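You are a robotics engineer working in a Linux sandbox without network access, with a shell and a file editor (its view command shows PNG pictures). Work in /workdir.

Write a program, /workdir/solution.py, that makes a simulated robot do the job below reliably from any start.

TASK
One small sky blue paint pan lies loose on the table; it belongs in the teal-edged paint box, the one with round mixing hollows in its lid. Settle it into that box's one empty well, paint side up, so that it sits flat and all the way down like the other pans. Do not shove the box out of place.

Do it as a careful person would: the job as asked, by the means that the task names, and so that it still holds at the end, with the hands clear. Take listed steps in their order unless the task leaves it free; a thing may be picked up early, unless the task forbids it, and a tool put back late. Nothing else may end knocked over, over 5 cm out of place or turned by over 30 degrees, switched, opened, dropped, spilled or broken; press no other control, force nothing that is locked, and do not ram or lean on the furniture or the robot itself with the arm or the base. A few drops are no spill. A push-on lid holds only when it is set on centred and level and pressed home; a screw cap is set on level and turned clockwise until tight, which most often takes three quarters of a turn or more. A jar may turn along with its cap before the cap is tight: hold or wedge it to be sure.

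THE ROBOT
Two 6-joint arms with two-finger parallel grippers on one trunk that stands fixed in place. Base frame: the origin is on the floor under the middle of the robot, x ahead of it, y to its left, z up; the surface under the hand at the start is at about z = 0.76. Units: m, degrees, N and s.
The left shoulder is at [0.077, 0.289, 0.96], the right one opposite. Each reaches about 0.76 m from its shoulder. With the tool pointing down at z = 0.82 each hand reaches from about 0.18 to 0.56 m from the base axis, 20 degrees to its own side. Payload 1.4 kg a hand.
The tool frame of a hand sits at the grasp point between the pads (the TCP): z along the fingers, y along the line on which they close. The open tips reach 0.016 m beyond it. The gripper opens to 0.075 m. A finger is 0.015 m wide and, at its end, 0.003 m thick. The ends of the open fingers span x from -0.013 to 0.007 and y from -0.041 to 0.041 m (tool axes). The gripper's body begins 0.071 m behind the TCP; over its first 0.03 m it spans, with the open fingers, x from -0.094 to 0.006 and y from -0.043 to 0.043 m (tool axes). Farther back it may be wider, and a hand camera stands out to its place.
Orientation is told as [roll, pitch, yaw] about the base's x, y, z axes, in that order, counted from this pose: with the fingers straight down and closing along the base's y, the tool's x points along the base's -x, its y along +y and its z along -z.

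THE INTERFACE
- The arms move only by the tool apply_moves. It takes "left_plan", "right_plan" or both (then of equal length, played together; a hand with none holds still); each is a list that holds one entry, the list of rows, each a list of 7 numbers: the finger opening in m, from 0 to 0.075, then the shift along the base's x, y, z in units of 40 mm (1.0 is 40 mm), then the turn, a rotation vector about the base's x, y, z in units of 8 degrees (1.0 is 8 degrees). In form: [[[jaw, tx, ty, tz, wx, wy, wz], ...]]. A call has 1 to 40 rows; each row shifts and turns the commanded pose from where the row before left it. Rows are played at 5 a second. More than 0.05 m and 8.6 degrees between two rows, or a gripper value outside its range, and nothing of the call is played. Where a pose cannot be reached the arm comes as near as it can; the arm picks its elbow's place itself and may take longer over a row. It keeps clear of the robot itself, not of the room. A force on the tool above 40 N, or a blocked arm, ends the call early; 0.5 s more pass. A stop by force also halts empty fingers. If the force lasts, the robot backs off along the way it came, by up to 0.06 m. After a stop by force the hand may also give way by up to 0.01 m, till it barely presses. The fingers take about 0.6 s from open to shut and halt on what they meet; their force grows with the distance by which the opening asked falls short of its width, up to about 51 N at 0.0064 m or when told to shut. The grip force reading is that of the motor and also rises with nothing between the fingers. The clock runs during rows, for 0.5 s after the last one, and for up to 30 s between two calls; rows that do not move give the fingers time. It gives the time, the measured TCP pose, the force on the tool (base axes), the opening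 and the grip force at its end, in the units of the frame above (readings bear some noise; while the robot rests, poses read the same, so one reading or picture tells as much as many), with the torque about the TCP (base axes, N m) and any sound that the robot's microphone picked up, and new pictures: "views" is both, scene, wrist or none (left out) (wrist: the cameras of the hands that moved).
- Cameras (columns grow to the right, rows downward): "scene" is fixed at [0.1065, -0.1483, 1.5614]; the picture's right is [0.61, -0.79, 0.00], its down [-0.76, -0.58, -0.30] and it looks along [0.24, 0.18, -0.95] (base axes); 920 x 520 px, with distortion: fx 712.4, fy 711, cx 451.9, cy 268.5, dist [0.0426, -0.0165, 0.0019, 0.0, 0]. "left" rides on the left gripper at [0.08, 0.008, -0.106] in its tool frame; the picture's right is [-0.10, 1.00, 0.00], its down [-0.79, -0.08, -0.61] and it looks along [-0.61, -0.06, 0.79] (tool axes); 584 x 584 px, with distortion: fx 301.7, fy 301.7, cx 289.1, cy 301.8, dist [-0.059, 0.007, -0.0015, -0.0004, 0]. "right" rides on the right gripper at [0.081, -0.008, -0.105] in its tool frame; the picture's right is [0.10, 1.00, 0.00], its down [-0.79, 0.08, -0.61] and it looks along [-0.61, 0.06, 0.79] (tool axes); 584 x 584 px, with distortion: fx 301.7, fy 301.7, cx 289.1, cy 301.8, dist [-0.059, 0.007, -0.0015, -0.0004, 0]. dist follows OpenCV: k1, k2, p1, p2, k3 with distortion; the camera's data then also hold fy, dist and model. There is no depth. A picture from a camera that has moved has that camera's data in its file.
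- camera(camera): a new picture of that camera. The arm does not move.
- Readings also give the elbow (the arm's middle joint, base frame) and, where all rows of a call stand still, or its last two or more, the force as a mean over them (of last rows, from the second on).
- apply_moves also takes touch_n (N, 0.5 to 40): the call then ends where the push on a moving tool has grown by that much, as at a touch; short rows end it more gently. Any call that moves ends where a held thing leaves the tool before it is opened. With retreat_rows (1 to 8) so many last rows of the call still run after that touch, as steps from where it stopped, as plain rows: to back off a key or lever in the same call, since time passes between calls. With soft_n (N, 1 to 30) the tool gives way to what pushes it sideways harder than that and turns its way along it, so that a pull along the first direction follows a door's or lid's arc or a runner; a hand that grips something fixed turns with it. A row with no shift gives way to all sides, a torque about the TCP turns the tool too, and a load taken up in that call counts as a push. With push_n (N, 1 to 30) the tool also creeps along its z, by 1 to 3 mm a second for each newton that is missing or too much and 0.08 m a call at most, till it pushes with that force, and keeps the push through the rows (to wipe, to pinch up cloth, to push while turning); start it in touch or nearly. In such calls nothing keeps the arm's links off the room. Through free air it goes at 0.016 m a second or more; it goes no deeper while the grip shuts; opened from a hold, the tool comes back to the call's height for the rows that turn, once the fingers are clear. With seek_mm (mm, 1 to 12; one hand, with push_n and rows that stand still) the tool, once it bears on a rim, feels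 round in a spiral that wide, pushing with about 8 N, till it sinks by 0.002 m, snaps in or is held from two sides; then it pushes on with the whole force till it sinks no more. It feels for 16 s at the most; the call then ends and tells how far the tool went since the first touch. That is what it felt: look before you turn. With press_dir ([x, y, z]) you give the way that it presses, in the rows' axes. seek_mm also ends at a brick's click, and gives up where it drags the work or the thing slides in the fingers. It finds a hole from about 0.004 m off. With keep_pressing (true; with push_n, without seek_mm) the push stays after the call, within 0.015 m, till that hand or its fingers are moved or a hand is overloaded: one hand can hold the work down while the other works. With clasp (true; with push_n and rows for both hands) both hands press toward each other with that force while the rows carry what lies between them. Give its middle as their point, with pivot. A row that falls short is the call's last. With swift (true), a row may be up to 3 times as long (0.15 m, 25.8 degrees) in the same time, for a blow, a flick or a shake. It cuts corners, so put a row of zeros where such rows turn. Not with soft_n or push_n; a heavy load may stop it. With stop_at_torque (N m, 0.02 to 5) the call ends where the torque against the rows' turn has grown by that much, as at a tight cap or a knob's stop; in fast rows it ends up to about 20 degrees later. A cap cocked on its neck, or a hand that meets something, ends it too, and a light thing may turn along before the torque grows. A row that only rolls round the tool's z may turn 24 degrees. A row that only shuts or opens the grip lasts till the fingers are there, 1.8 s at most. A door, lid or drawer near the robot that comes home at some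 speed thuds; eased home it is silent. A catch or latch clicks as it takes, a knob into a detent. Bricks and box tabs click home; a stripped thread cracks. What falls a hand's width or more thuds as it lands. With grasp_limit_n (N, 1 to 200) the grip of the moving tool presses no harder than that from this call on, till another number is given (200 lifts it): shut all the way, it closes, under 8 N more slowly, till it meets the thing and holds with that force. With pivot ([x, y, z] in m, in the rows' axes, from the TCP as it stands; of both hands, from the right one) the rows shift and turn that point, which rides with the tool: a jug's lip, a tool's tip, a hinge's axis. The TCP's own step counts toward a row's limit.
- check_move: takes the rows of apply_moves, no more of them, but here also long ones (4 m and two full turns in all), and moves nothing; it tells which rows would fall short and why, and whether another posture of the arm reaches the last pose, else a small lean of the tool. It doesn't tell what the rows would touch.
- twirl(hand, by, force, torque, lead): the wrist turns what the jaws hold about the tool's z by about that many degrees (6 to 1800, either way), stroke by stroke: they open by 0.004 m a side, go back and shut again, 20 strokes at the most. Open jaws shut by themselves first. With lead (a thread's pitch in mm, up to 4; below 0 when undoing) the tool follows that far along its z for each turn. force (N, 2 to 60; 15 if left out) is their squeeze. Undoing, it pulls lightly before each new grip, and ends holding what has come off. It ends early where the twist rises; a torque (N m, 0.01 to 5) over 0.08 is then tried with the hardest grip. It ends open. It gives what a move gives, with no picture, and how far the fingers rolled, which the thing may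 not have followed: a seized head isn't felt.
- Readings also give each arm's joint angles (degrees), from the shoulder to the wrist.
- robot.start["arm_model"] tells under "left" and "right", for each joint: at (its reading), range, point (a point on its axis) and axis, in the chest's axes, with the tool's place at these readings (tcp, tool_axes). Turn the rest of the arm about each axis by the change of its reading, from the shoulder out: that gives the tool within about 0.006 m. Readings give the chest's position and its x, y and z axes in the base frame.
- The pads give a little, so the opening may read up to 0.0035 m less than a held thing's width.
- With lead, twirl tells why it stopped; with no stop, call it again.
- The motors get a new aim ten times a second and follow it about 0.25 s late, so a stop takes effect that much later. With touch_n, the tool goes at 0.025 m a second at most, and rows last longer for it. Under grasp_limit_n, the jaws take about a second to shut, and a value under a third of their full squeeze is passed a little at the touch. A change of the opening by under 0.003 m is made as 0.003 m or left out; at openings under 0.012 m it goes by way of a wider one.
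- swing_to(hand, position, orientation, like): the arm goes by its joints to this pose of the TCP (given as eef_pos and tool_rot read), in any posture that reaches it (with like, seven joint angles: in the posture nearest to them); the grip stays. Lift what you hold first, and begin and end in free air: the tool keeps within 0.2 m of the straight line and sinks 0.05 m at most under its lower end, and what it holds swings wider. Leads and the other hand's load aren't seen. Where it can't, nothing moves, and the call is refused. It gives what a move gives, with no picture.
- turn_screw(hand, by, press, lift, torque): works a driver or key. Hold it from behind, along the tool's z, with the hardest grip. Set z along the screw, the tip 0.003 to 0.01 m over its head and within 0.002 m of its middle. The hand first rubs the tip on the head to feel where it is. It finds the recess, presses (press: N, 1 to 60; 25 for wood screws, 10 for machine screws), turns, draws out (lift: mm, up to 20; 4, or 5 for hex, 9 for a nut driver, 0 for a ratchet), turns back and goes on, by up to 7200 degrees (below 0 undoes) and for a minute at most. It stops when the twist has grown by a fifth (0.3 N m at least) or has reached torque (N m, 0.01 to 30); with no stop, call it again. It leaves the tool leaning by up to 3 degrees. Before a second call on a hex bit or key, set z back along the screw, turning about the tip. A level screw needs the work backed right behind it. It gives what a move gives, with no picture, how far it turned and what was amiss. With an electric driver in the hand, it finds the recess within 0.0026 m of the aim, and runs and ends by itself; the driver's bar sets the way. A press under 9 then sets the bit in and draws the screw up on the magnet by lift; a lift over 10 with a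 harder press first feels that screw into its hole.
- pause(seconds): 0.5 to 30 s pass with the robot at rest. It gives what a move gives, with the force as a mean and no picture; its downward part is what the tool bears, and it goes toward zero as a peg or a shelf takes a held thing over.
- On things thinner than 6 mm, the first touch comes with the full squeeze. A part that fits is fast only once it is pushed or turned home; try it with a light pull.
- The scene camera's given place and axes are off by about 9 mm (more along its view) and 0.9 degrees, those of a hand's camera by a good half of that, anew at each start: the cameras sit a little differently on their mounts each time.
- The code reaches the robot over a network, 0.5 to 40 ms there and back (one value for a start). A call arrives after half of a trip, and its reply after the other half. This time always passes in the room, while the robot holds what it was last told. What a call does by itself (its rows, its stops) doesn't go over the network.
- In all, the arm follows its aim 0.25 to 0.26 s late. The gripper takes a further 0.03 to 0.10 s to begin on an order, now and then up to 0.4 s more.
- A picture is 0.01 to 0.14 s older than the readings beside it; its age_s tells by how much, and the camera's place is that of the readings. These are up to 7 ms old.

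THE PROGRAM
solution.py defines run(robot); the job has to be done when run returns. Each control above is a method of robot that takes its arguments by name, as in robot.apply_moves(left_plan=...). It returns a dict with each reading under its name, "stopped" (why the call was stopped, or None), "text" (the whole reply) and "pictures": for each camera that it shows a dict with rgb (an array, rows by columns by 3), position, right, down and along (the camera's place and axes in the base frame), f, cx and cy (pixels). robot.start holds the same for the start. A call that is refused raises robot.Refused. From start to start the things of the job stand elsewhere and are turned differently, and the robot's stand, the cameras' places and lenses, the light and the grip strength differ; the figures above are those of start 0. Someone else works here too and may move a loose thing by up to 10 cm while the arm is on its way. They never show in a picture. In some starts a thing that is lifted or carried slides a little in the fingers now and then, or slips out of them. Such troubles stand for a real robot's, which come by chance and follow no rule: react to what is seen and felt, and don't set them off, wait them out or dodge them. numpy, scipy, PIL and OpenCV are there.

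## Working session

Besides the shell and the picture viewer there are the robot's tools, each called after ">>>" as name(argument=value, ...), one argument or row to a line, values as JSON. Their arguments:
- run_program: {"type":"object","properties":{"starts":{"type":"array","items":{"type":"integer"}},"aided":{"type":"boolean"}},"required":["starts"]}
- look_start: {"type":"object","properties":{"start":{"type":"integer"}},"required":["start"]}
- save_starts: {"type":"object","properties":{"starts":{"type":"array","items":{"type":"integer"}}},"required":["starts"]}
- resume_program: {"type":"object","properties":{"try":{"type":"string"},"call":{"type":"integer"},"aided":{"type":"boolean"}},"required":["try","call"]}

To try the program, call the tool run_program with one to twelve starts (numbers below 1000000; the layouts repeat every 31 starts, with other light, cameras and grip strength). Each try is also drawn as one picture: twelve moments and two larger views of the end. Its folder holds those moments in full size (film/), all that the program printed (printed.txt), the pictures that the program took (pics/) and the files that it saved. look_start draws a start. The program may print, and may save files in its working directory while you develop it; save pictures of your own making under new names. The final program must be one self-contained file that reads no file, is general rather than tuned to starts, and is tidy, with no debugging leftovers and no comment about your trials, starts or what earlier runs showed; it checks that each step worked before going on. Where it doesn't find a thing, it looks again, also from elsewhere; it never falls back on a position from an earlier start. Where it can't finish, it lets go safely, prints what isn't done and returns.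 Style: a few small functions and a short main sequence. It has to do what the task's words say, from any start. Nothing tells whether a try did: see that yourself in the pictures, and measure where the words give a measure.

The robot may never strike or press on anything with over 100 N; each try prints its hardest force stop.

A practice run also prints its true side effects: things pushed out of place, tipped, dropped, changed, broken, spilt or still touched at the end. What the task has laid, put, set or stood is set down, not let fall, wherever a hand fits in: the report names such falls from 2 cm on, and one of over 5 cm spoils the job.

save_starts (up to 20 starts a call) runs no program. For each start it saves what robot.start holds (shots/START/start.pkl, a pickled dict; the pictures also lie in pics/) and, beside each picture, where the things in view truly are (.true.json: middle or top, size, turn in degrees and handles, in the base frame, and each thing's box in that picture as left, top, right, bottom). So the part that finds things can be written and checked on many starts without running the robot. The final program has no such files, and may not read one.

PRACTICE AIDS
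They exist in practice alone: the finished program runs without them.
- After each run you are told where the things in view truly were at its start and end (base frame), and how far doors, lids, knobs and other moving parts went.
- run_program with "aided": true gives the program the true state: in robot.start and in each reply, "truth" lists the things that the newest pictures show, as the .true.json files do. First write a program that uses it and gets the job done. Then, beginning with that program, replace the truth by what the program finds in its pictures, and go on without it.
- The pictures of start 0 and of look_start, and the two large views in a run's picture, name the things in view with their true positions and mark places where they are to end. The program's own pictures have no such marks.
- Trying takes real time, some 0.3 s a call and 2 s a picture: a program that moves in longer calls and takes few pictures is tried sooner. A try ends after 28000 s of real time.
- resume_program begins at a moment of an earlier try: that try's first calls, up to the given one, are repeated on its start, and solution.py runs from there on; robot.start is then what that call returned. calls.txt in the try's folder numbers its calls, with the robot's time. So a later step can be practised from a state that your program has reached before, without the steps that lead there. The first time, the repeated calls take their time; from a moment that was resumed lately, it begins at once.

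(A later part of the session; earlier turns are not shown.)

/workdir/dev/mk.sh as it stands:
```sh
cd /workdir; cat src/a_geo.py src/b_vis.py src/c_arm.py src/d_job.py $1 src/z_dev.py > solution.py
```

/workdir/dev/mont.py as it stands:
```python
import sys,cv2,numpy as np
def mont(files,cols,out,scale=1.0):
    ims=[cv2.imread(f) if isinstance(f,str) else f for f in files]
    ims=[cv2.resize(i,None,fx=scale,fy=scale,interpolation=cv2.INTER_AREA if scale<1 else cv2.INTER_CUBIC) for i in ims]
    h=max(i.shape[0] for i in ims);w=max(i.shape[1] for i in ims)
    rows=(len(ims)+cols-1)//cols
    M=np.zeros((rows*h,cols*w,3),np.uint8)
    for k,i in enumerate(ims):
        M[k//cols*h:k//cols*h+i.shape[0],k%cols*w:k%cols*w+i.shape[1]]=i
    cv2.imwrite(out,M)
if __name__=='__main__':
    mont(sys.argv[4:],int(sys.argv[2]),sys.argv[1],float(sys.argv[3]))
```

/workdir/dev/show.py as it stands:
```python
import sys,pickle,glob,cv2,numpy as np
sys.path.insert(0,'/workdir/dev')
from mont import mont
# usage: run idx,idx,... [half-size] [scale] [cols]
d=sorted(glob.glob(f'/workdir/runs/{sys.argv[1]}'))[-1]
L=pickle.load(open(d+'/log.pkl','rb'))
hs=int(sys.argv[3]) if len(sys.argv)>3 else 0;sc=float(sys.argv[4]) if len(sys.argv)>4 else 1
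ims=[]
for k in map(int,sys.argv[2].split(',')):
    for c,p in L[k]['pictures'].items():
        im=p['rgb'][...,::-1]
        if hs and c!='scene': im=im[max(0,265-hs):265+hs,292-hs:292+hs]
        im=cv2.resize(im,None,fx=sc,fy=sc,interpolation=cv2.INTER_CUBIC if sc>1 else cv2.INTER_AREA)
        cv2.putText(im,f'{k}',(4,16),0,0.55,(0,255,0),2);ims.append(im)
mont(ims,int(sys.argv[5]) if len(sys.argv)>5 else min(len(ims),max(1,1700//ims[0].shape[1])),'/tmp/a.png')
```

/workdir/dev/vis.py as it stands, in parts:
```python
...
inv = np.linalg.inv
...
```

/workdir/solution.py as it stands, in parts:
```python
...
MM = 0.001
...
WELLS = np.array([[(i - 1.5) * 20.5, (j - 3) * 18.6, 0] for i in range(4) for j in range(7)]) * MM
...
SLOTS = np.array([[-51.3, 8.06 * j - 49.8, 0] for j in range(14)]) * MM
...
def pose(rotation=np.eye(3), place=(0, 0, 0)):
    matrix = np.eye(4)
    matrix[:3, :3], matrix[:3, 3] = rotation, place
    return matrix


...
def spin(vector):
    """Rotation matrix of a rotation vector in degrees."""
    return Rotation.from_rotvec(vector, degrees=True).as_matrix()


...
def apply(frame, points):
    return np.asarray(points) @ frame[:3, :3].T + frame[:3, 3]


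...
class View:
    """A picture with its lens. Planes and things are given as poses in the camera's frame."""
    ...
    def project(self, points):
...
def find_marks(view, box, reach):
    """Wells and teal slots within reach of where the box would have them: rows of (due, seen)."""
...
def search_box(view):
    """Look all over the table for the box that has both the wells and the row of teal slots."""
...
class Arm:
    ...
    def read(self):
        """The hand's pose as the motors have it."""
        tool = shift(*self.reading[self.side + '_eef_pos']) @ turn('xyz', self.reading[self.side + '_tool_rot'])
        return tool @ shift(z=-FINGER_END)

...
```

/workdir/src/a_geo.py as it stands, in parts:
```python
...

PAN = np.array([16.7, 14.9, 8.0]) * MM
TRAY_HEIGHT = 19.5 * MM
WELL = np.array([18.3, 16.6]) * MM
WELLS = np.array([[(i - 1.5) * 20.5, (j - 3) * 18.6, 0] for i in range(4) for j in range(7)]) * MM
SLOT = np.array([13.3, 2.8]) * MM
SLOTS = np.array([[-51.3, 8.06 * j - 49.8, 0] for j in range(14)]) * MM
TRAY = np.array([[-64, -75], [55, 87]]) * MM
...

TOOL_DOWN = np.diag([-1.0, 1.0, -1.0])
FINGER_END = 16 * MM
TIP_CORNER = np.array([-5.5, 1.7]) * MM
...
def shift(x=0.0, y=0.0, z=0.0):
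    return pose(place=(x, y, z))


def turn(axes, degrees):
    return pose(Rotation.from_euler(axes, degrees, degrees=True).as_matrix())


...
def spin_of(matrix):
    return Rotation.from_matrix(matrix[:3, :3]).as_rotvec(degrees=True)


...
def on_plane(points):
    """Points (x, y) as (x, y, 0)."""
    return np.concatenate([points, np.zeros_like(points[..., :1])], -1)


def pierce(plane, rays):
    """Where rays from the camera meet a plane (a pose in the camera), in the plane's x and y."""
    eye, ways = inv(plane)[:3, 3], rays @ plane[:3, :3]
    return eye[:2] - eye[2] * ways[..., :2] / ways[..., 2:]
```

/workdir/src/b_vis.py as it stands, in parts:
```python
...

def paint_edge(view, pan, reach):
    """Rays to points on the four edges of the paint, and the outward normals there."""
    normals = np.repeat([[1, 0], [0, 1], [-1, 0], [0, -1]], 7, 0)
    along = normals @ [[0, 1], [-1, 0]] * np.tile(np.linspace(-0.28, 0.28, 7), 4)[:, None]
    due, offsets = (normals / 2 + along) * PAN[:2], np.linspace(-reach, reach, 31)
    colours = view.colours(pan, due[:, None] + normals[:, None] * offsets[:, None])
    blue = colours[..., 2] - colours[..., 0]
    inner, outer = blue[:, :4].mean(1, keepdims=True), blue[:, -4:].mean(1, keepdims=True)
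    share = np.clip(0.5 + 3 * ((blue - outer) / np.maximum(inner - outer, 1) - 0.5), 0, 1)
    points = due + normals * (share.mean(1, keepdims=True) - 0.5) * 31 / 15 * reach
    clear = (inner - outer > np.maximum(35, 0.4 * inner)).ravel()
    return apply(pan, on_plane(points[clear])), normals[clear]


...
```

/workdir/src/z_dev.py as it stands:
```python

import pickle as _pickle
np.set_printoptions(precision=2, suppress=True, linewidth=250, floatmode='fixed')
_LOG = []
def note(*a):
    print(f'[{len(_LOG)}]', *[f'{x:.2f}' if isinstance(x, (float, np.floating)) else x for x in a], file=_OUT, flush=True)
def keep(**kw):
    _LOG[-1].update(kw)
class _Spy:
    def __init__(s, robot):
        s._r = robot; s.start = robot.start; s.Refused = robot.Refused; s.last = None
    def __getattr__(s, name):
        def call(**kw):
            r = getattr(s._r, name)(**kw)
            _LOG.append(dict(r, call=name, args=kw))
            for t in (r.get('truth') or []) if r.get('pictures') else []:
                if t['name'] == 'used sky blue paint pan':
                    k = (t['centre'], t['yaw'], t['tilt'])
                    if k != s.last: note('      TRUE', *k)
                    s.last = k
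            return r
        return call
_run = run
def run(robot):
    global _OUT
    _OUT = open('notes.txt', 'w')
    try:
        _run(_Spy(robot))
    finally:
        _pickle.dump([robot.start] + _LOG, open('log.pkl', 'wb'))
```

View /tmp/a.png

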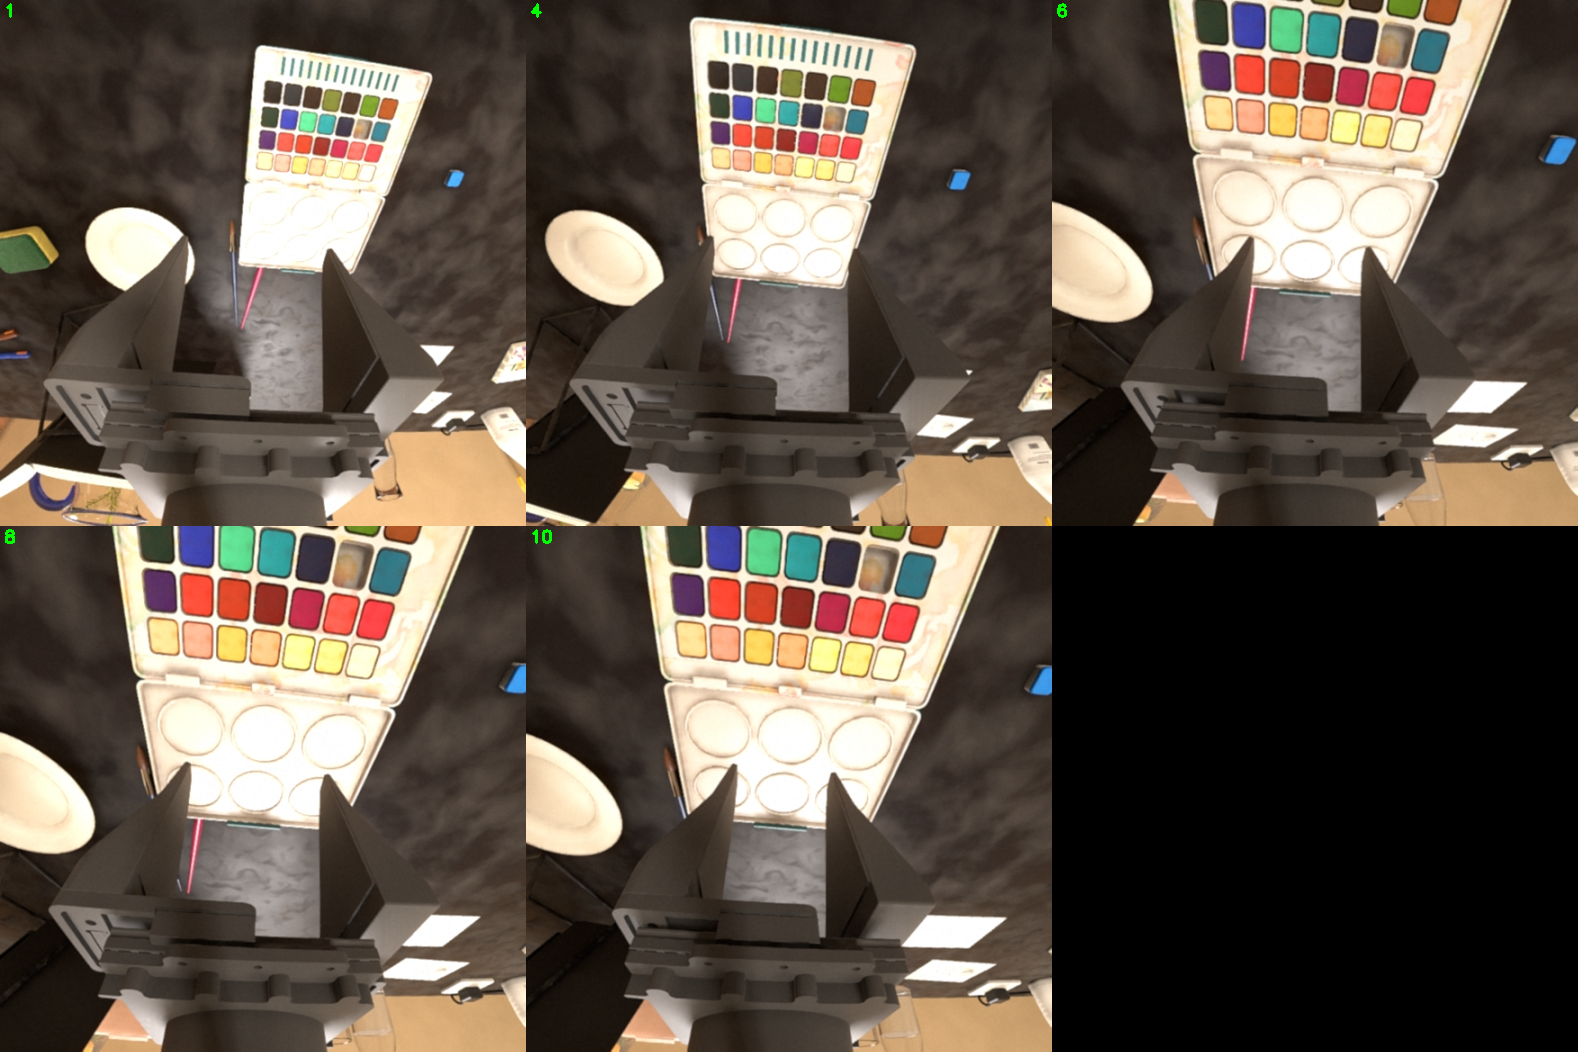

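```bash
cd /workdir && bash dev/mk.sh && python3 -c "import solution"
```

```text
(no output)
```

>>> run_program(
  starts=[6],
  aided=true,
)

```text
start 6: the program ran to its end; ended at 81 s after 35 calls; force stops 0; side effects: pan sky blue is still touched; picture: runs/010_start6/film.png
truly, at the start (base frame, m): used sky blue paint pan middle [0.292, -0.024, 0.764], turned 60.0 degrees; sky blue well of the used paint box top [0.296, -0.149, 0.771], turned -90.0 degrees; used scarlet paint pan middle [0.316, -0.223, 0.775], turned -90.0 degrees; used violet paint pan middle [0.316, -0.242, 0.775], turned -90.0 degrees; used coral paint pan middle [0.337, -0.223, 0.775], turned -90.0 degrees; used apricot paint pan middle [0.337, -0.242, 0.775], turned -90.0 degrees; used cobalt paint pan middle [0.296, -0.223, 0.775], turned -90.0 degrees; used deep green paint pan middle [0.296, -0.242, 0.775], turned -90.0 degrees; used brick red paint pan middle [0.316, -0.205, 0.775], turned -90.0 degrees; used ochre paint pan middle [0.337, -0.205, 0.775], turned -90.0 degrees; used mint green paint pan middle [0.296, -0.205, 0.775], turned -90.0 degrees; used slate paint pan middle [0.275, -0.223, 0.775], turned -90.0 degrees; used crimson paint pan middle [0.316, -0.186, 0.775], turned -90.0 degrees; used black paint pan middle [0.275, -0.242, 0.775], turned -90.0 degrees; used orange paint pan middle [0.337, -0.186, 0.775], turned -90.0 degrees; used turquoise paint pan middle [0.296, -0.186, 0.775], turned -90.0 degrees
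truly, at the end (base frame, m): used sky blue paint pan middle [0.298, -0.149, 0.784], turned 90.0 degrees; sky blue well of the used paint box top [0.296, -0.149, 0.771], turned -90.0 degrees; used teal paint pan middle [0.296, -0.13, 0.775], turned -90.0 degrees; used indigo paint pan middle [0.296, -0.168, 0.775], turned -90.0 degrees; used vermilion paint pan middle [0.316, -0.149, 0.775], turned -90.0 degrees; used sap green paint pan middle [0.275, -0.149, 0.775], turned -90.0 degrees; used rose red paint pan middle [0.316, -0.13, 0.775], turned -90.0 degrees; used magenta paint pan middle [0.316, -0.168, 0.775], turned -90.0 degrees; used sienna paint pan middle [0.275, -0.13, 0.775], turned -90.0 degrees; used umber paint pan middle [0.275, -0.168, 0.775], turned -90.0 degrees; used paint box middle [0.3, -0.18, 0.771], turned -90.0 degrees; used turquoise paint pan middle [0.296, -0.186, 0.775], turned -90.0 degrees; used deep yellow paint pan middle [0.337, -0.149, 0.775], turned -90.0 degrees; used crimson paint pan middle [0.316, -0.186, 0.775], turned -90.0 degrees; used olive paint pan middle [0.275, -0.186, 0.775], turned -90.0 degrees; used sand paint pan middle [0.337, -0.13, 0.775], turned -90.0 degrees
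truly, parts that move: used paint box lid turns from 0 (shut) to 185 (open) degrees: 183.9 at the start, 183.9 to 183.9 on the way, 183.9 at the end
```

```bash
cd /workdir && cat runs/010_start6/notes.txt
```

```text
[1]       TRUE [0.292, -0.024, 0.764] 60.00 0
[1] look right 39 hand [ 319.40 -230.76  981.70] [ 2.15  2.13 -5.87] box [ 305.70 -171.89  771.68] askew [ 2.08  1.74 -5.86]
[1] well None
[4] look right 42 hand [ 348.90 -164.96  893.22] [-2.01 -0.05 -0.32] box [ 307.74 -178.67  770.12] askew [ 0.07  2.48 -6.24]
[6] look right 0 hand [ 390.51 -170.04  824.12] [-0.35 -0.21 -0.02] box [ 307.74 -178.67  770.12] askew [ 0.07  2.48 -6.24]
[6] eye [-83.14 -14.25 132.60] [0.32]
[8] look right 0 hand [ 393.30 -170.22  813.71] [-0.24  0.19 -0.13] box [ 307.74 -178.67  770.12] askew [ 0.07  2.48 -6.24]
[8] eye [-83.27 -14.27 132.82] [0.32]
[14]    ease miss [-0.57 -0.62 -0.79] sag [0.00 0.00 0.00]
[15] look right 37 hand [291.43 -24.62 807.11] [ -0.17  -0.84 -30.36] box [ 302.28 -179.11  783.75] askew [-0.85  1.98 -6.39]
[15] pan [286.16 -18.48 772.25] 151.28 0.18 free [2.45 0.49 5.24] 0.05
[15] pan in hand [ -8.16   2.60 -34.75] [  -1.32   -0.07 -178.35]
[16]    ease miss [ 0.57 -0.05  0.66] sag [-0.23 -0.25 -0.31]
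[17] look right 37 hand [286.73 -18.53 792.91] [ -0.01   0.01 -28.84] box [ 302.04 -179.05  783.13] askew [-0.75  2.08 -6.44]
[17] pan [285.85 -18.24 771.63] 150.82 0.22 free [3.02 0.54 5.67] 0.04
[17] pan in hand [ -0.91  -0.16 -21.28] [ -0.01  -0.01 179.66]
[18]    ease miss [-0.52 -0.30  0.88] sag [-0.00 -0.27 -0.05]
[19] look right 31 hand [285.26 -18.54 776.31] [  0.09  -0.08 -29.20] box [ 301.96 -178.83  782.48] askew [-0.66  1.99 -6.51]
[19] pan [285.67 -17.75 770.98] 150.86 0.22 free [3.03 0.57 5.05] 0.07
[19] pan in hand [-0.04  0.88 -5.33] [  -0.09   -0.17 -179.94]
[20]    ease miss [-0.23 -0.35 -0.27] sag [-0.21 -0.39  0.30]
[21] look right 24 hand [285.44 -18.10 766.71] [  0.09  -0.11 -29.10] box [ 302.02 -178.68  782.12] askew [-0.62  1.79 -6.41]
[21] pan [285.66 -17.68 770.62] 149.83 0.23 free [3.16 0.65 4.93] 0.11
[21] pan in hand [-0.01  0.47  3.91] [  0.13   0.17 178.93]
[22]    ease miss [-0.27 -0.58 -0.21] sag [-0.30 -0.52  0.19]
[23] look right 24 hand [285.39 -18.27 766.41] [ -0.40  -0.23 -30.11] box [ 301.81 -178.33  783.07] askew [-0.95  1.82 -6.52]
[23] pan [285.44 -17.48 771.57] 150.10 0.20 free [2.84 0.48 4.35] 0.11
[23] pan in hand [-0.32  0.67  5.17] [  -0.50    0.51 -179.78]
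[24] grip 14.60 17.30
[25]       TRUE [0.292, -0.025, 0.764] 60.00 0
[25] look right 29 hand [285.49 -18.17 766.51] [ -0.17  -0.08 -29.95] box [ 302.21 -178.59  782.51] askew [-0.71  1.71 -6.35]
[25] pan [285.51 -18.16 771.01] 151.23 0.31 free [2.10 0.30 3.26] 0.30
[25] held [0.02 0.01 4.51] [0.15 0.12 1.18]
[27]       TRUE [0.289, -0.027, 0.793] 60.00 1
[27] look right 38 hand [282.62 -21.34 795.70] [ -1.26   0.40 -30.01] box [ 301.94 -179.15  783.95] askew [-0.94  2.01 -6.41]
[27]   now [-0.01 -0.01  4.51] 0.33 free [ 3.55  0.59 -1.05] [ -3.00 -10.61  -0.68] 0.06 IN WELL [ -6.99 120.94  16.26] [ -1.08   0.50 -29.60] 14.60
[28]    ease miss [-1.11  0.16 -1.33] sag [-0.41 -0.76  0.11]
[29]       TRUE [0.292, -0.144, 0.797] 90.00 1
[29] look right 35 hand [ 290.09 -141.95  798.11] [ 0.26  0.80 -0.26] box [ 306.01 -183.68  779.04] askew [-0.18  2.35 -6.16]
[29]   now [-0.17 -0.05  4.51] 0.29 free [ 3.19  0.52 -0.65] [-3.26 -8.84 -0.51] 0.07 IN WELL [-5.24  4.67 23.58] [0.43 0.92 0.38] 14.60
[30]    ease miss [-0.27  0.04  0.28] sag [-0.85 -0.69 -0.43]
[31]       TRUE [0.297, -0.149, 0.787] 89.00 1
[31] look right 35 hand [ 295.00 -146.60  787.81] [-0.08 -0.09 -0.67] box [ 305.77 -183.28  778.92] askew [-0.05  2.06 -6.29]
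[31]   now [-0.07 -0.08  4.51] 0.32 free [ 3.66  0.57 -1.32] [-3.16 -9.87 -0.67] 0.05 IN WELL [-0.12 -0.46 13.40] [ 0.06  0.04 -0.36] 14.60
[32]    ease miss [ 0.15  0.30 -0.10] sag [-0.96 -0.68 -0.31]
[33]       TRUE [0.297, -0.149, 0.784] 89.00 1
[33] look right 36 hand [ 295.18 -145.93  784.31] [-0.19 -0.09 -0.49] box [ 305.98 -183.12  778.78] askew [-0.11  1.97 -6.20]
[33]   now [-0.12 -0.10  4.51] 0.30 free [ 3.90  0.61 -1.76] [-2.60 -9.30 -0.43] 0.05 IN WELL [-0.20  0.05 10.04] [-0.05  0.03 -0.24] 14.60
[34]    ease miss [ 0.83 -0.10  5.33] sag [-0.90 -0.56 -0.35]
[35]       TRUE [0.298, -0.149, 0.784] 90.00 1
[35] look right 36 hand [ 296.07 -146.17  784.11] [ 0.05 -0.03 -0.44] box [ 306.11 -183.74  778.72] askew [-0.05  2.01 -6.16]
[35]   now [-0.09 -0.08  4.51] 0.31 free [ 3.82  0.60 -1.59] [-2.43 -9.77 -0.35] 0.05 IN WELL [0.60 0.40 9.89] [ 0.19  0.09 -0.13] 14.60
```

```bash
cd /workdir && python3 dev/show.py '010*' 17,19,23,25,29,31,33,35 48 4.2 4
```

```text
(no output)
```

View /tmp/a.png

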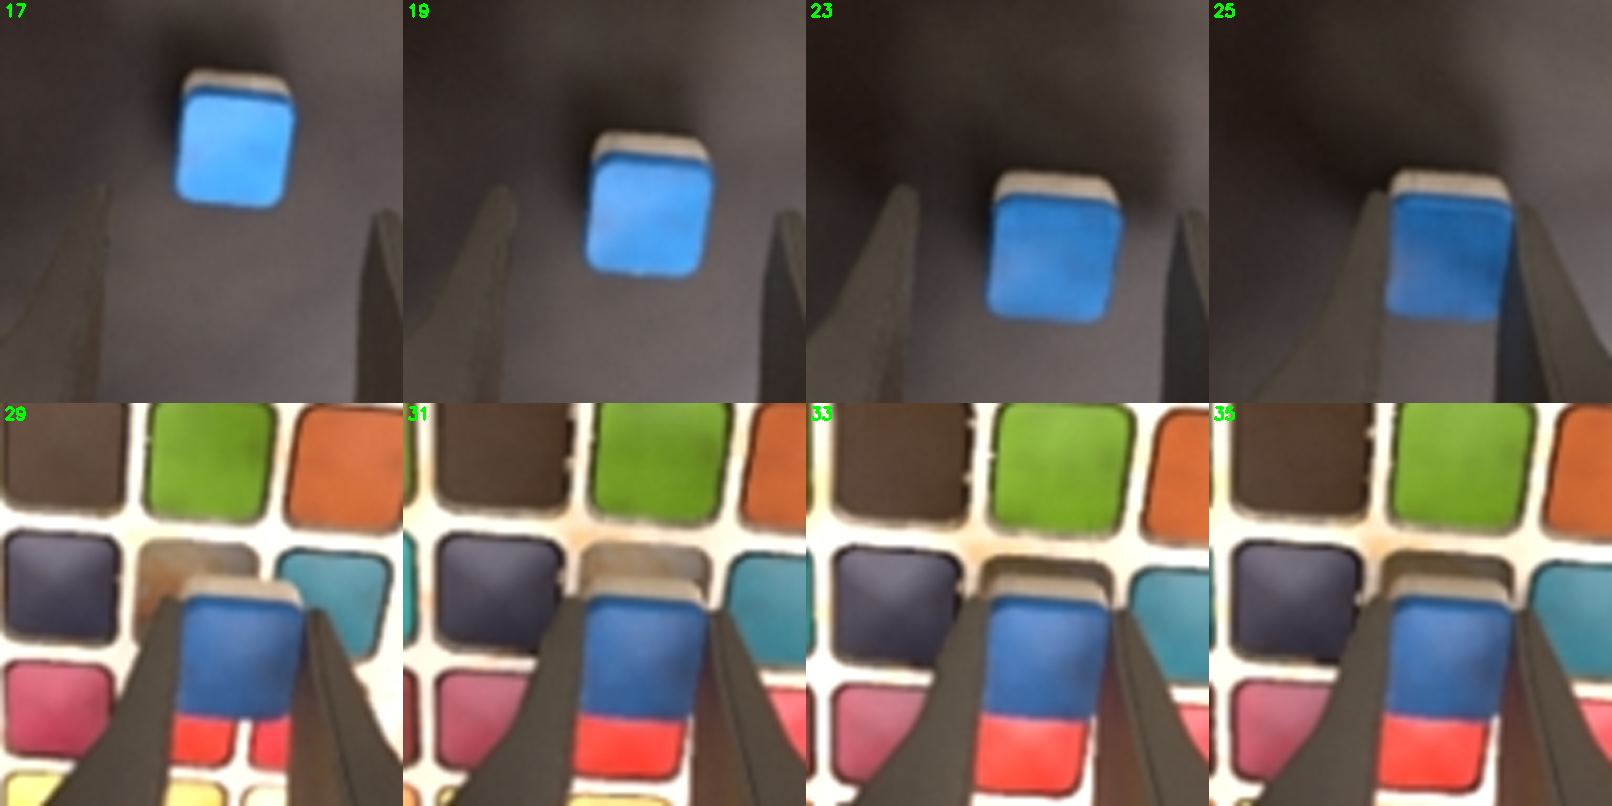

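```bash
cd /workdir && cat > dev/ba.py <<'E'
import sys,pickle,glob
sys.path.insert(0,'/workdir')
from solution import *
import solution as S
obs=[]
for d in ['runs/010_start6','runs/009_start22','runs/006_start1','runs/006_start2','runs/008_start6']:
    L=pickle.load(open(d+'/log.pkl','rb'))
    n=0
    for i,l in enumerate(L):
        p=(l.get('pictures') or {}).get('right')
        if p is None: continue
        v=View(p);b,m=search_box(v)
        if m<24: continue
        if obs and norm(obs[-1][2][:3,3]-b[:3,3])<0.006: continue
        mk=find_marks(v,b,1.5*MM)
        mk=mk[norm(mk[:,0]-mk[:,1],axis=1)<0.8*MM]
        allm=np.vstack([WELLS,SLOTS]);idx=[int(norm(allm-k,axis=1).argmin()) for k in mk[:,0]]
        obs.append((d,i,b,np.array(idx),v.project(apply(b,mk[:,1])),v))
        print(d,i,m,inv(b)[:3,3]/MM,np.sqrt((norm(mk[:,0]-mk[:,1],axis=1)**2).mean())/MM,flush=True)
pickle.dump(obs,open('/tmp/obs.pkl','wb'))
E
time python3 dev/ba.py
```

```text
runs/010_start6 0 39 [-62.28 -60.85 334.73] 0.2942434747876625
runs/010_start6 4 42 [-37.53  11.85 244.94] 0.34986604210704064
runs/010_start6 15 35 [-89.24 186.33 154.75] 0.26374278631662323
runs/010_start6 17 37 [-92.61 189.38 142.50] 0.27107194184816835
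runs/010_start6 19 31 [-94.09 189.51 126.42] 0.30377730263519137
runs/010_start6 21 24 [-94.08 189.70 117.15] 0.358186988691392
runs/010_start6 27 38 [-94.41 190.87 144.84] 0.26381721083747894
runs/010_start6 29 35 [-96.97  28.49 152.87] 0.20829443689623015
runs/010_start6 31 35 [-94.02  24.81 141.50] 0.22440850154649808
runs/009_start22 0 41 [-46.04 -84.56 286.12] 0.29284381151727384
runs/009_start22 4 42 [-34.57   5.10 247.07] 0.36084806687126103
runs/008_start6 0 39 [-62.28 -60.85 334.73] 0.2942434747876625
runs/008_start6 4 42 [-30.92  13.26 225.24] 0.3772237186331894
runs/008_start6 27 38 [-69.11   6.52 139.24] 0.28750702656510624
runs/008_start6 51 41 [-67.68   7.31 171.03] 0.2709501712346572
real	0m45.613s
user	0m43.217s
sys	0m6.504s
```

```bash
cd /workdir && cat > dev/ba2.py <<'E'
import sys,pickle,glob
sys.path.insert(0,'/workdir')
from solution import *
obs=pickle.load(open('/tmp/obs.pkl','rb'))
def model(p):
    px,sx,sy,sp,sz=p
    W=np.array([[(i - 1.5) * px, (j - 3) * 18.6, 0] for i in range(4) for j in range(7)])
    S=np.array([[sx, sp * j + sy, sz] for j in range(14)])
    return np.vstack([W,S])*MM
def res(x,M=None,split=False):
    M=model(x[:5]) if M is None else M
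    out=[]
    for k,(d,i,b,idx,px,v) in enumerate(obs):
        q=x[5+6*k:11+6*k]
        bb=b@pose(spin(q[3:]),q[:3]*MM)
        out.append((v.project(apply(bb,M[idx]))-px))
    return out if split else np.concatenate(out).ravel()
x0=np.r_[20.5,-51.3,-49.8,8.06,0,np.zeros(6*len(obs))]
print(np.sqrt((res(x0)**2).mean()))
r=least_squares(res,x0,loss='soft_l1',f_scale=0.2);print(r.x[:5],np.sqrt((r.fun**2).mean()))
for k,o in enumerate(obs):
    q=r.x[5+6*k:11+6*k];bb=o[2]@pose(spin(q[3:]),q[:3]*MM)
    print(o[0],o[1],q,(inv(bb)[:3,3]-inv(o[2])[:3,3])/MM)
n=len(r.x)
r2=least_squares(lambda y:np.r_[res(y[:n],model(r.x[:5])+y[n:].reshape(-1,3)*MM),0.1*y[n:]],np.r_[r.x,np.zeros(126)],loss='soft_l1',f_scale=0.2,max_nfev=15)
print(np.sqrt((r2.fun[:-126]**2).mean()))
D=r2.x[n:].reshape(-1,3)
for c in range(3): print('xyz'[c]);print(D[:28,c].reshape(4,7));print(D[28:,c])
E
time python3 dev/ba2.py
```

```text
0.31083510462992126
[ 20.66 -52.12 -49.24   7.99   0.43] 0.10843910806746702
runs/010_start6 0 [ 0.63  0.27 -2.46  1.98  1.21  0.27] [-8.02 11.70  2.96]
runs/010_start6 4 [ 0.50 -0.06 -1.47 -0.42  1.54 -0.04] [-7.09 -1.77  0.44]
runs/010_start6 15 [ 1.10 -2.12 -1.82 -0.72 -0.09 -0.30] [-1.85 -0.35  4.32]
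runs/010_start6 17 [ 1.08 -2.03 -1.63 -0.58 -0.07 -0.31] [-1.93  0.05  3.67]
runs/010_start6 19 [ 1.07 -1.98 -1.43 -0.53 -0.08 -0.33] [-1.97  0.24  3.33]
runs/010_start6 21 [ 1.09 -1.94 -1.37 -0.35 -0.16 -0.28] [-1.69  0.74  2.81]
runs/010_start6 27 [ 1.16 -2.16 -1.72 -0.64 -0.10 -0.29] [-1.90  0.02  4.03]
runs/010_start6 29 [ 0.44 -0.11 -0.57 -0.45  1.07 -0.22] [-3.39 -1.47 -1.05]
runs/010_start6 31 [ 0.43 -0.09 -0.52 -0.40  1.03 -0.19] [-3.06 -1.20 -1.04]
runs/009_start22 0 [ 0.60  0.67 -2.92  2.10  0.07  0.18] [-1.21 10.11  5.79]
runs/009_start22 4 [ 0.48 -0.05 -1.48 -0.15  1.40 -0.01] [-6.54 -0.61  0.56]
runs/008_start6 0 [ 0.63  0.27 -2.46  1.98  1.21  0.27] [-8.02 11.70  2.96]
runs/008_start6 4 [ 0.48 -0.06 -1.47 -0.52  1.07 -0.03] [-4.70 -2.00  0.96]
runs/008_start6 27 [ 0.47 -0.07 -0.56 -0.05  1.04 -0.05] [-3.01 -0.12 -0.72]
runs/008_start6 51 [ 0.47 -0.06 -0.66 -0.13  1.42 -0.04] [-4.72 -0.38 -1.07]
0.0938730307420646
x
[[-0.01 -0.01  0.01 -0.03  0.03 -0.06 -0.03]
 [ 0.08  0.05 -0.00  0.04  0.03 -0.03  0.01]
 [ 0.06 -0.03  0.01  0.06 -0.02 -0.01 -0.00]
 [-0.05  0.01 -0.08 -0.03 -0.02  0.04  0.02]]
[ 0.01  0.02  0.01 -0.01  0.01 -0.03 -0.01 -0.01 -0.01 -0.00 -0.01 -0.01 -0.00 -0.01]
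y
[[ 0.04 -0.00  0.00  0.00  0.05  0.03  0.01]
 [-0.01 -0.02 -0.03 -0.03  0.01  0.01  0.02]
 [-0.03  0.00  0.01 -0.01  0.05 -0.04 -0.01]
 [ 0.01  0.02 -0.00 -0.04 -0.07 -0.03  0.01]]
[ 0.04 -0.01  0.01  0.03  0.01 -0.01  0.02 -0.02 -0.01 -0.02 -0.01 -0.00  0.00  0.01]
z
[[ 0.07 -0.05 -0.10  0.14 -0.15  0.07  0.05]
 [-0.12 -0.08  0.18 -0.12 -0.07  0.13  0.11]
 [-0.08  0.01 -0.04 -0.19  0.05  0.05  0.01]
 [ 0.03  0.02  0.10  0.07  0.08 -0.02 -0.15]]
[ 0.04 -0.01  0.04  0.04  0.04  0.05  0.04  0.01 -0.00 -0.01 -0.03 -0.06 -0.04 -0.08]
real	0m1.778s
user	0m3.089s
sys	0m0.068s
```

```bash
cd /workdir && python3 - <<'E'
import re
a=open('src/a_geo.py').read()
a=a.replace("(i - 1.5) * 20.5","(i - 1.5) * 20.66").replace("[-51.3, 8.06 * j - 49.8, 0]","[-52.12, 7.99 * j - 49.24, 0.4]")
a=a.replace("PAN = np.array([16.7, 14.9, 8.0]) * MM","PAN = np.array([17.0, 15.0, 8.0]) * MM\nPAINT_DEPTH = 2.5 * MM")
a=a.replace("TOOL_DOWN = np.diag([-1.0, 1.0, -1.0])\n","")
open('src/a_geo.py','w').write(a)
b=open('src/b_vis.py').read()
i=b.index('def paint_edge')
b=b[:i]+'''def paint_extent(pan, normals):
    """How far the blue reaches from the pan's middle; the sides that face the camera show some too."""
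    eye, half = inv(pan)[:3, 3], np.abs(normals) @ PAN[:2] / 2
    return half + PAINT_DEPTH * np.maximum(normals @ eye[:2] - half, 0) / (eye[2] + PAINT_DEPTH)


def paint_edge(view, pan, reach):
    """Rays to points on the four edges of the paint, and the outward normals there."""
    normals = np.repeat([[1, 0], [0, 1], [-1, 0], [0, -1]], 7, 0)
    along = normals @ [[0, 1], [-1, 0]] * np.tile(np.linspace(-0.25, 0.25, 7), 4)[:, None]
    due, offsets = normals * paint_extent(pan, normals)[:, None] + along * PAN[:2], np.linspace(-reach, reach, 31)
    colours = view.colours(pan, due[:, None] + normals[:, None] * offsets[:, None])
    blue = colours[..., 2] - colours[..., 0]
    inner, outer = blue[:, :4].mean(1, keepdims=True), blue[:, -4:].mean(1, keepdims=True)
    share = np.clip(0.5 + 3 * ((blue - outer) / np.maximum(inner - outer, 1) - 0.5), 0, 1)
    points = due + normals * (share.mean(1, keepdims=True) - 0.5) * 31 / 15 * reach
    clear = (inner - outer > np.maximum(35, 0.4 * inner)).ravel()
    return apply(pan, on_plane(points[clear])), normals[clear]


def fit_pan(view, guess, height_doubt, tilt_doubt=0.01):
    """Refine a pose of the pan from the outline of its paint. Gives it with the misfit."""
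    doubt = np.array([0.02, 0.02, height_doubt, tilt_doubt, tilt_doubt, 30])

    def moved(x):
        return guess @ pose(spin(x[3:] * doubt[3:]), x[:3] * doubt[:3])

    def gaps(x):
        return (pierce(moved(x), rays) * normals).sum(1) - paint_extent(moved(x), normals)

    x = np.zeros(6)
    for reach in (3.0, 2.0, 1.5, 1.5):
        rays, normals = paint_edge(view, moved(x), reach * MM)
        if len(rays) < 16:
            return guess, np.inf
        x = least_squares(lambda x: np.r_[gaps(x) / (0.15 * MM), x], x, loss='soft_l1').x
    return moved(x), np.abs(gaps(x)).mean()
'''
open('src/b_vis.py','w').write(b)
E
bash dev/mk.sh; cat > dev/pc.py <<'E'
import sys,pickle,glob
sys.path.insert(0,'/workdir')
from solution import *
L=pickle.load(open('runs/010_start6/log.pkl','rb'))
for i in [1,4,15,17,19,21,23,25,27,29,31,33,35]:
    v=View(L[i]['pictures']['right']);b,m=search_box(v)
    t=[t for t in L[i]['truth'] if t['name']=='used sky blue paint pan'][0]
    B=shift(0.296+0.01033,-0.149-0.0372,0.7795)
    P=inv(B)@shift(*t['centre'])@shift(z=4*MM)@turn('z',t['yaw']-90)
    p,mis=fit_pan(v,b@P,1e-5);f,m2=fit_pan(v,b@P,0.02);g,m3=fit_pan(v,b@P,0.02,10)
    rays,n=paint_edge(v,p,1.5*MM);gp=((pierce(p,rays)*n).sum(1)-paint_extent(p,n))/MM
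    print(i,m,'fix',(inv(b@P)@p)[:3,3]/MM,np.array([gp[(n==k).all(1)].mean() for k in ([1,0],[0,1])]),'free',(inv(b@P)@f)[:3,3]/MM,round(m2/MM,2),'tilt',(inv(b@P)@g)[:3,3]/MM,spin_of(inv(b@P)@g))
E
python3 dev/pc.py
```

```text
1 41 fix [ 0.28  0.65 -0.00] [-0.01 -0.02] free [-0.03  1.78 -1.87] 0.02 tilt [ 0.21  0.91 -0.38] [-1.64 -0.12 -0.36]
4 42 fix [ 0.31  0.48 -0.00] [-0.07 -0.06] free [-0.42  2.64 -3.78] 0.02 tilt [-0.37  2.48 -3.46] [-0.57 -0.53 -0.50]
15 33 fix [ 0.55  0.32 -0.00] [-0.12  0.15] free [ 0.59  0.33 -0.07] 0.15 tilt [-2.19 -0.52  6.50] [3.47 8.83 1.77]
17 34 fix [0.32 0.29 0.00] [-0.13  0.19] free [0.16 0.26 0.32] 0.17 tilt [-2.55 -0.40  5.93] [0.81 8.01 1.10]
19 32 fix [ 0.26  0.41 -0.00] [-0.17  0.18] free [ 0.63  0.49 -0.63] 0.17 tilt [-2.23 -0.20  4.53] [1.07 6.96 1.15]
21 29 fix [ 0.25  0.29 -0.00] [-0.17  0.14] free [ 0.76  0.39 -0.81] 0.15 tilt [-1.55 -0.12  3.06] [0.17 5.62 0.49]
23 24 fix [ 0.35  0.43 -0.00] [-0.17  0.17] free [ 0.73  0.50 -0.59] 0.16 tilt [-1.81 -0.02  3.63] [0.54 6.04 0.36]
25 28 fix [-0.20  0.54 -0.00] [-0.18 -0.26] free [ 2.71  1.02 -4.54] 0.06 tilt [ 3.85  1.27 -6.44] [-1.75 -2.53 -0.50]
27 34 fix [ 0.27  0.02 -0.00] [-0.19 -0.27] free [ 3.30  0.44 -4.79] 0.06 tilt [ 4.52  0.67 -6.83] [-1.55 -2.75 -0.27]
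29 35 fix [ 0.39 -0.08 -0.00] [-0.23 -0.28] free [ 3.51  0.45 -4.78] 0.07 tilt [ 4.41  0.64 -6.23] [-0.82 -1.95 -0.58]
31 35 fix [ 0.67 -0.16 -0.00] [-0.13 -0.31] free [ 3.53  0.32 -4.25] 0.08 tilt [ 5.09  0.62 -6.71] [-0.81 -3.54  0.07]
33 36 fix [ 0.34  0.29 -0.00] [-0.21 -0.32] free [ 4.09  0.94 -5.59] 0.06 tilt [ 5.16  1.15 -7.28] [-0.57 -2.44  0.48]
35 36 fix [ 0.07  0.67 -0.00] [-0.19 -0.33] free [ 3.62  1.23 -5.30] 0.08 tilt [ 4.92  1.46 -7.36] [-0.50 -3.00 -0.57]
```

```bash
cd /workdir && cat > dev/pc2.py <<'E'
import sys,pickle,glob,json
sys.path.insert(0,'/workdir')
from solution import *
import solution as S
L=pickle.load(open('runs/010_start6/log.pkl','rb'))
np.set_printoptions(precision=0)
for i in [19,23,31]:
    v=View(L[i]['pictures']['right']);b,m=search_box(v)
    t=[t for t in L[i]['truth'] if t['name']=='used sky blue paint pan'][0]
    B=shift(0.296+0.01033,-0.149-0.0372,0.7795)
    P=inv(B)@shift(*t['centre'])@shift(z=4*MM)@turn('z',t['yaw']-90)
    p,mis=fit_pan(v,b@P,1e-5)
    xs=np.r_[np.arange(-16,-5,0.5),np.arange(6,11,0.5)]
    g=np.stack(np.meshgrid(xs*MM,np.linspace(-3,3,7)*MM,indexing='ij'),-1)
    print(xs*10);print(v.colours(p,g).mean(1).T)
np.set_printoptions(precision=2)
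rows=[]
for s in range(40):
    st=pickle.load(open(f'shots/{s}/start.pkl','rb'))
    T={}
    for c in ['scene','left','right']:
        for t in json.load(open(f'shots/{s}/pics/000_{c}.true.json'))['things']: T[t['name']]=t
    w=T['sky blue well of the used paint box']['top'];t=T['used sky blue paint pan']
    B=shift(w[0]+0.01033,w[1]-0.0372,0.7795)
    P=inv(B)@shift(*t['centre'])@shift(z=4*MM)@turn('z',t['yaw']-90)
    v=View(st['pictures']['right']);b,m=search_box(v)
    p,mis=fit_pan(v,b@P,1e-5)
    if mis>1e-3: print(s,m,'no');continue
    rays,n=paint_edge(v,p,2.5*MM);gp=((pierce(p,rays)*n).sum(1))/MM
    e=inv(p)[:3,3]
    o=[]
    for a,k in enumerate(np.eye(2)):
        size=gp[(n==k).all(1)].mean()+gp[(n==-k).all(1)].mean()
        rows.append((a,max(abs(e[a])-0.008,0)/e[2],size));o+=rows[-1][1:]
    print(s,m,(inv(b@P)@p)[:2,3]/MM,np.array(o),flush=True)
R=np.array(rows);R=R[np.isfinite(R).all(1)]
A=np.c_[R[:,0]==0,R[:,0]==1,R[:,1]]
print(least_squares(lambda x:A@x-R[:,2],[17,15,1],loss='soft_l1',f_scale=0.2).x)
E
python3 dev/pc2.py
```

```text
[-160. -155. -150. -145. -140. -135. -130. -125. -120. -115. -110. -105. -100.  -95.  -90.  -85.  -80.  -75.  -70.  -65.  -60.  -55.   60.   65.   70.   75.   80.   85.   90.   95.  100.  105.]
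[[ 56.  55.  53.  52.  50.  45.  52.  93. 146. 170. 177. 175. 139.  80.  48.  51.  70.  88.  94.  94.  94.  95.  74.  76.  82.  90.  93.  90.  87.  90.  95.  97.]
 [ 47.  47.  46.  44.  42.  37.  43.  80. 130. 153. 160. 164. 144. 106.  95. 111. 136. 156. 163. 165. 167. 170. 158. 159. 158. 154. 139. 114.  94.  87.  87.  88.]
 [ 42.  41.  40.  39.  37.  31.  34.  68. 114. 133. 142. 156. 153. 138. 146. 174. 205. 228. 237. 240. 244. 247. 238. 237. 233. 220. 190. 148. 112.  94.  88.  87.]]
[-160. -155. -150. -145. -140. -135. -130. -125. -120. -115. -110. -105. -100.  -95.  -90.  -85.  -80.  -75.  -70.  -65.  -60.  -55.   60.   65.   70.   75.   80.   85.   90.   95.  100.  105.]
[[ 49.  48.  47.  45.  41.  42.  69. 122. 160. 171. 174. 165. 121.  65.  42.  43.  46.  48.  49.  50.  51.  50.  63.  64.  66.  71.  77.  81.  84.  90.  94.  95.]
 [ 41.  41.  39.  38.  34.  34.  58. 107. 143. 152. 157. 156. 129.  96.  95. 108. 117. 121. 124. 126. 126. 124. 131. 129. 125. 121. 111.  98.  88.  86.  86.  87.]
 [ 36.  35.  34.  32.  28.  27.  48.  92. 123. 131. 139. 149. 143. 133. 148. 172. 185. 192. 195. 197. 198. 196. 201. 196. 189. 177. 155. 126. 103.  92.  87.  86.]]
[-160. -155. -150. -145. -140. -135. -130. -125. -120. -115. -110. -105. -100.  -95.  -90.  -85.  -80.  -75.  -70.  -65.  -60.  -55.   60.   65.   70.   75.   80.   85.   90.   95.  100.  105.]
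[[155. 155. 154. 153. 153. 152. 157. 170. 182. 186. 186. 172. 124.  69.  48.  54.  71.  87.  92.  93.  93.  92.  53.  56.  65.  87. 131. 188. 230. 247. 252. 254.]
 [135. 134. 131. 130. 127. 126. 131. 146. 159. 164. 167. 162. 129.  93.  87. 100. 116. 127. 129. 129. 129. 127.  91.  89.  85.  81.  87.  97. 102.  95.  88.  83.]
 [114. 112. 108. 105. 101.  99. 104. 117. 130. 137. 145. 150. 136. 122. 132. 153. 170. 181. 182. 182. 182. 180. 142. 139. 132. 124. 119. 116. 110.  94.  81.  74.]]
0 38 [ 0.14 -0.64] [ 0.33 17.66  0.39 16.08]
1 41 [-0.44  0.26] [ 1.03 19.29  0.16 15.89]
2 38 [-0.48  0.53] [ 0.53 17.29  0.74 17.02]
3 40 no
4 40 [0.21 0.20] [ 0.59 18.09  0.49 16.19]
5 42 [ 0.13 -0.31] [ 0.85 18.75  0.60 16.33]
6 41 [0.31 0.68] [ 0.14 17.39  0.58 16.35]
7 42 [-0.55  0.58] [ 1.04 19.14  0.40 15.98]
8 42 [ 0.36 -0.44] [ 0.80 18.31  0.31 15.89]
9 41 [-1.33  0.81] [ 1.17 19.56  0.32 16.07]
10 41 [-0.08  0.62] [ 0.73 18.14  0.30 15.93]
11 41 [ 0.33 -0.63] [ 0.69 18.21  0.44 16.18]
12 39 [-0.63  0.14] [ 0.67 18.12  0.29 15.88]
13 39 [-0.97 -0.90] [ 0.43 17.95  0.82 17.10]
14 40 [ 0.19 -0.24] [ 0.65 18.27  0.86 16.79]
15 42 [ 0.41 -0.27] [ 0.62 17.87  0.29 15.75]
16 38 [0.35 0.66] [ 0.23 17.50  1.04 17.43]
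17 42 [ 0.22 -0.43] [ 0.63 17.69  0.26 15.84]
18 42 [-0.46  0.50] [ 1.03 19.23  0.12 15.68]
19 40 [-0.43 -0.82] [ 0.04 17.24  0.67 16.42]
20 39 [ 0.00 -0.50] [ 0.45 17.66  0.53 16.22]
21 42 [-0.54  0.47] [ 0.86 18.46  0.09 15.76]
22 41 [0.56 0.42] [ 0.27 17.54  0.76 16.69]
23 41 [-0.25  0.10] [ 1.07 19.27  0.24 15.83]
24 40 [ 0.70 -0.17] [ 0.22 17.12  0.70 16.49]
25 41 [-0.36  0.52] [ 0.96 19.09  0.66 16.65]
26 42 [-0.43  0.72] [ 0.83 18.48  0.35 16.04]
27 42 [ 0.36 -0.95] [ 0.11 17.19  0.77 16.53]
28 41 [-0.56  0.16] [ 0.71 18.37  0.20 15.87]
29 41 [-0.28 -0.57] [ 0.24 17.55  1.06 17.56]
30 41 [ 0.06 -0.43] [ 0.98 18.95  0.49 16.12]
31 36 [ 0.20 -0.65] [ 0.57 18.67  0.38 16.92]
32 42 [-0.09  0.43] [ 1.16 19.58  0.15 15.71]
33 41 [-0.16  0.62] [ 0.39 17.31  0.60 16.43]
34 40 [0.73 0.40] [ 0.63 18.15  0.69 16.48]
35 37 no
36 38 [1.03 0.62] [ 0.95 19.30  0.49 16.39]
37 35 [0.62 0.15] [ 0.14 17.42  0.70 16.69]
38 42 [0.36 0.30] [ 0.72 18.36  0.41 16.07]
39 41 [ 0.34 -0.40] [ 0.82 18.43  0.34 15.94]
[16.99 15.31  1.96]
```

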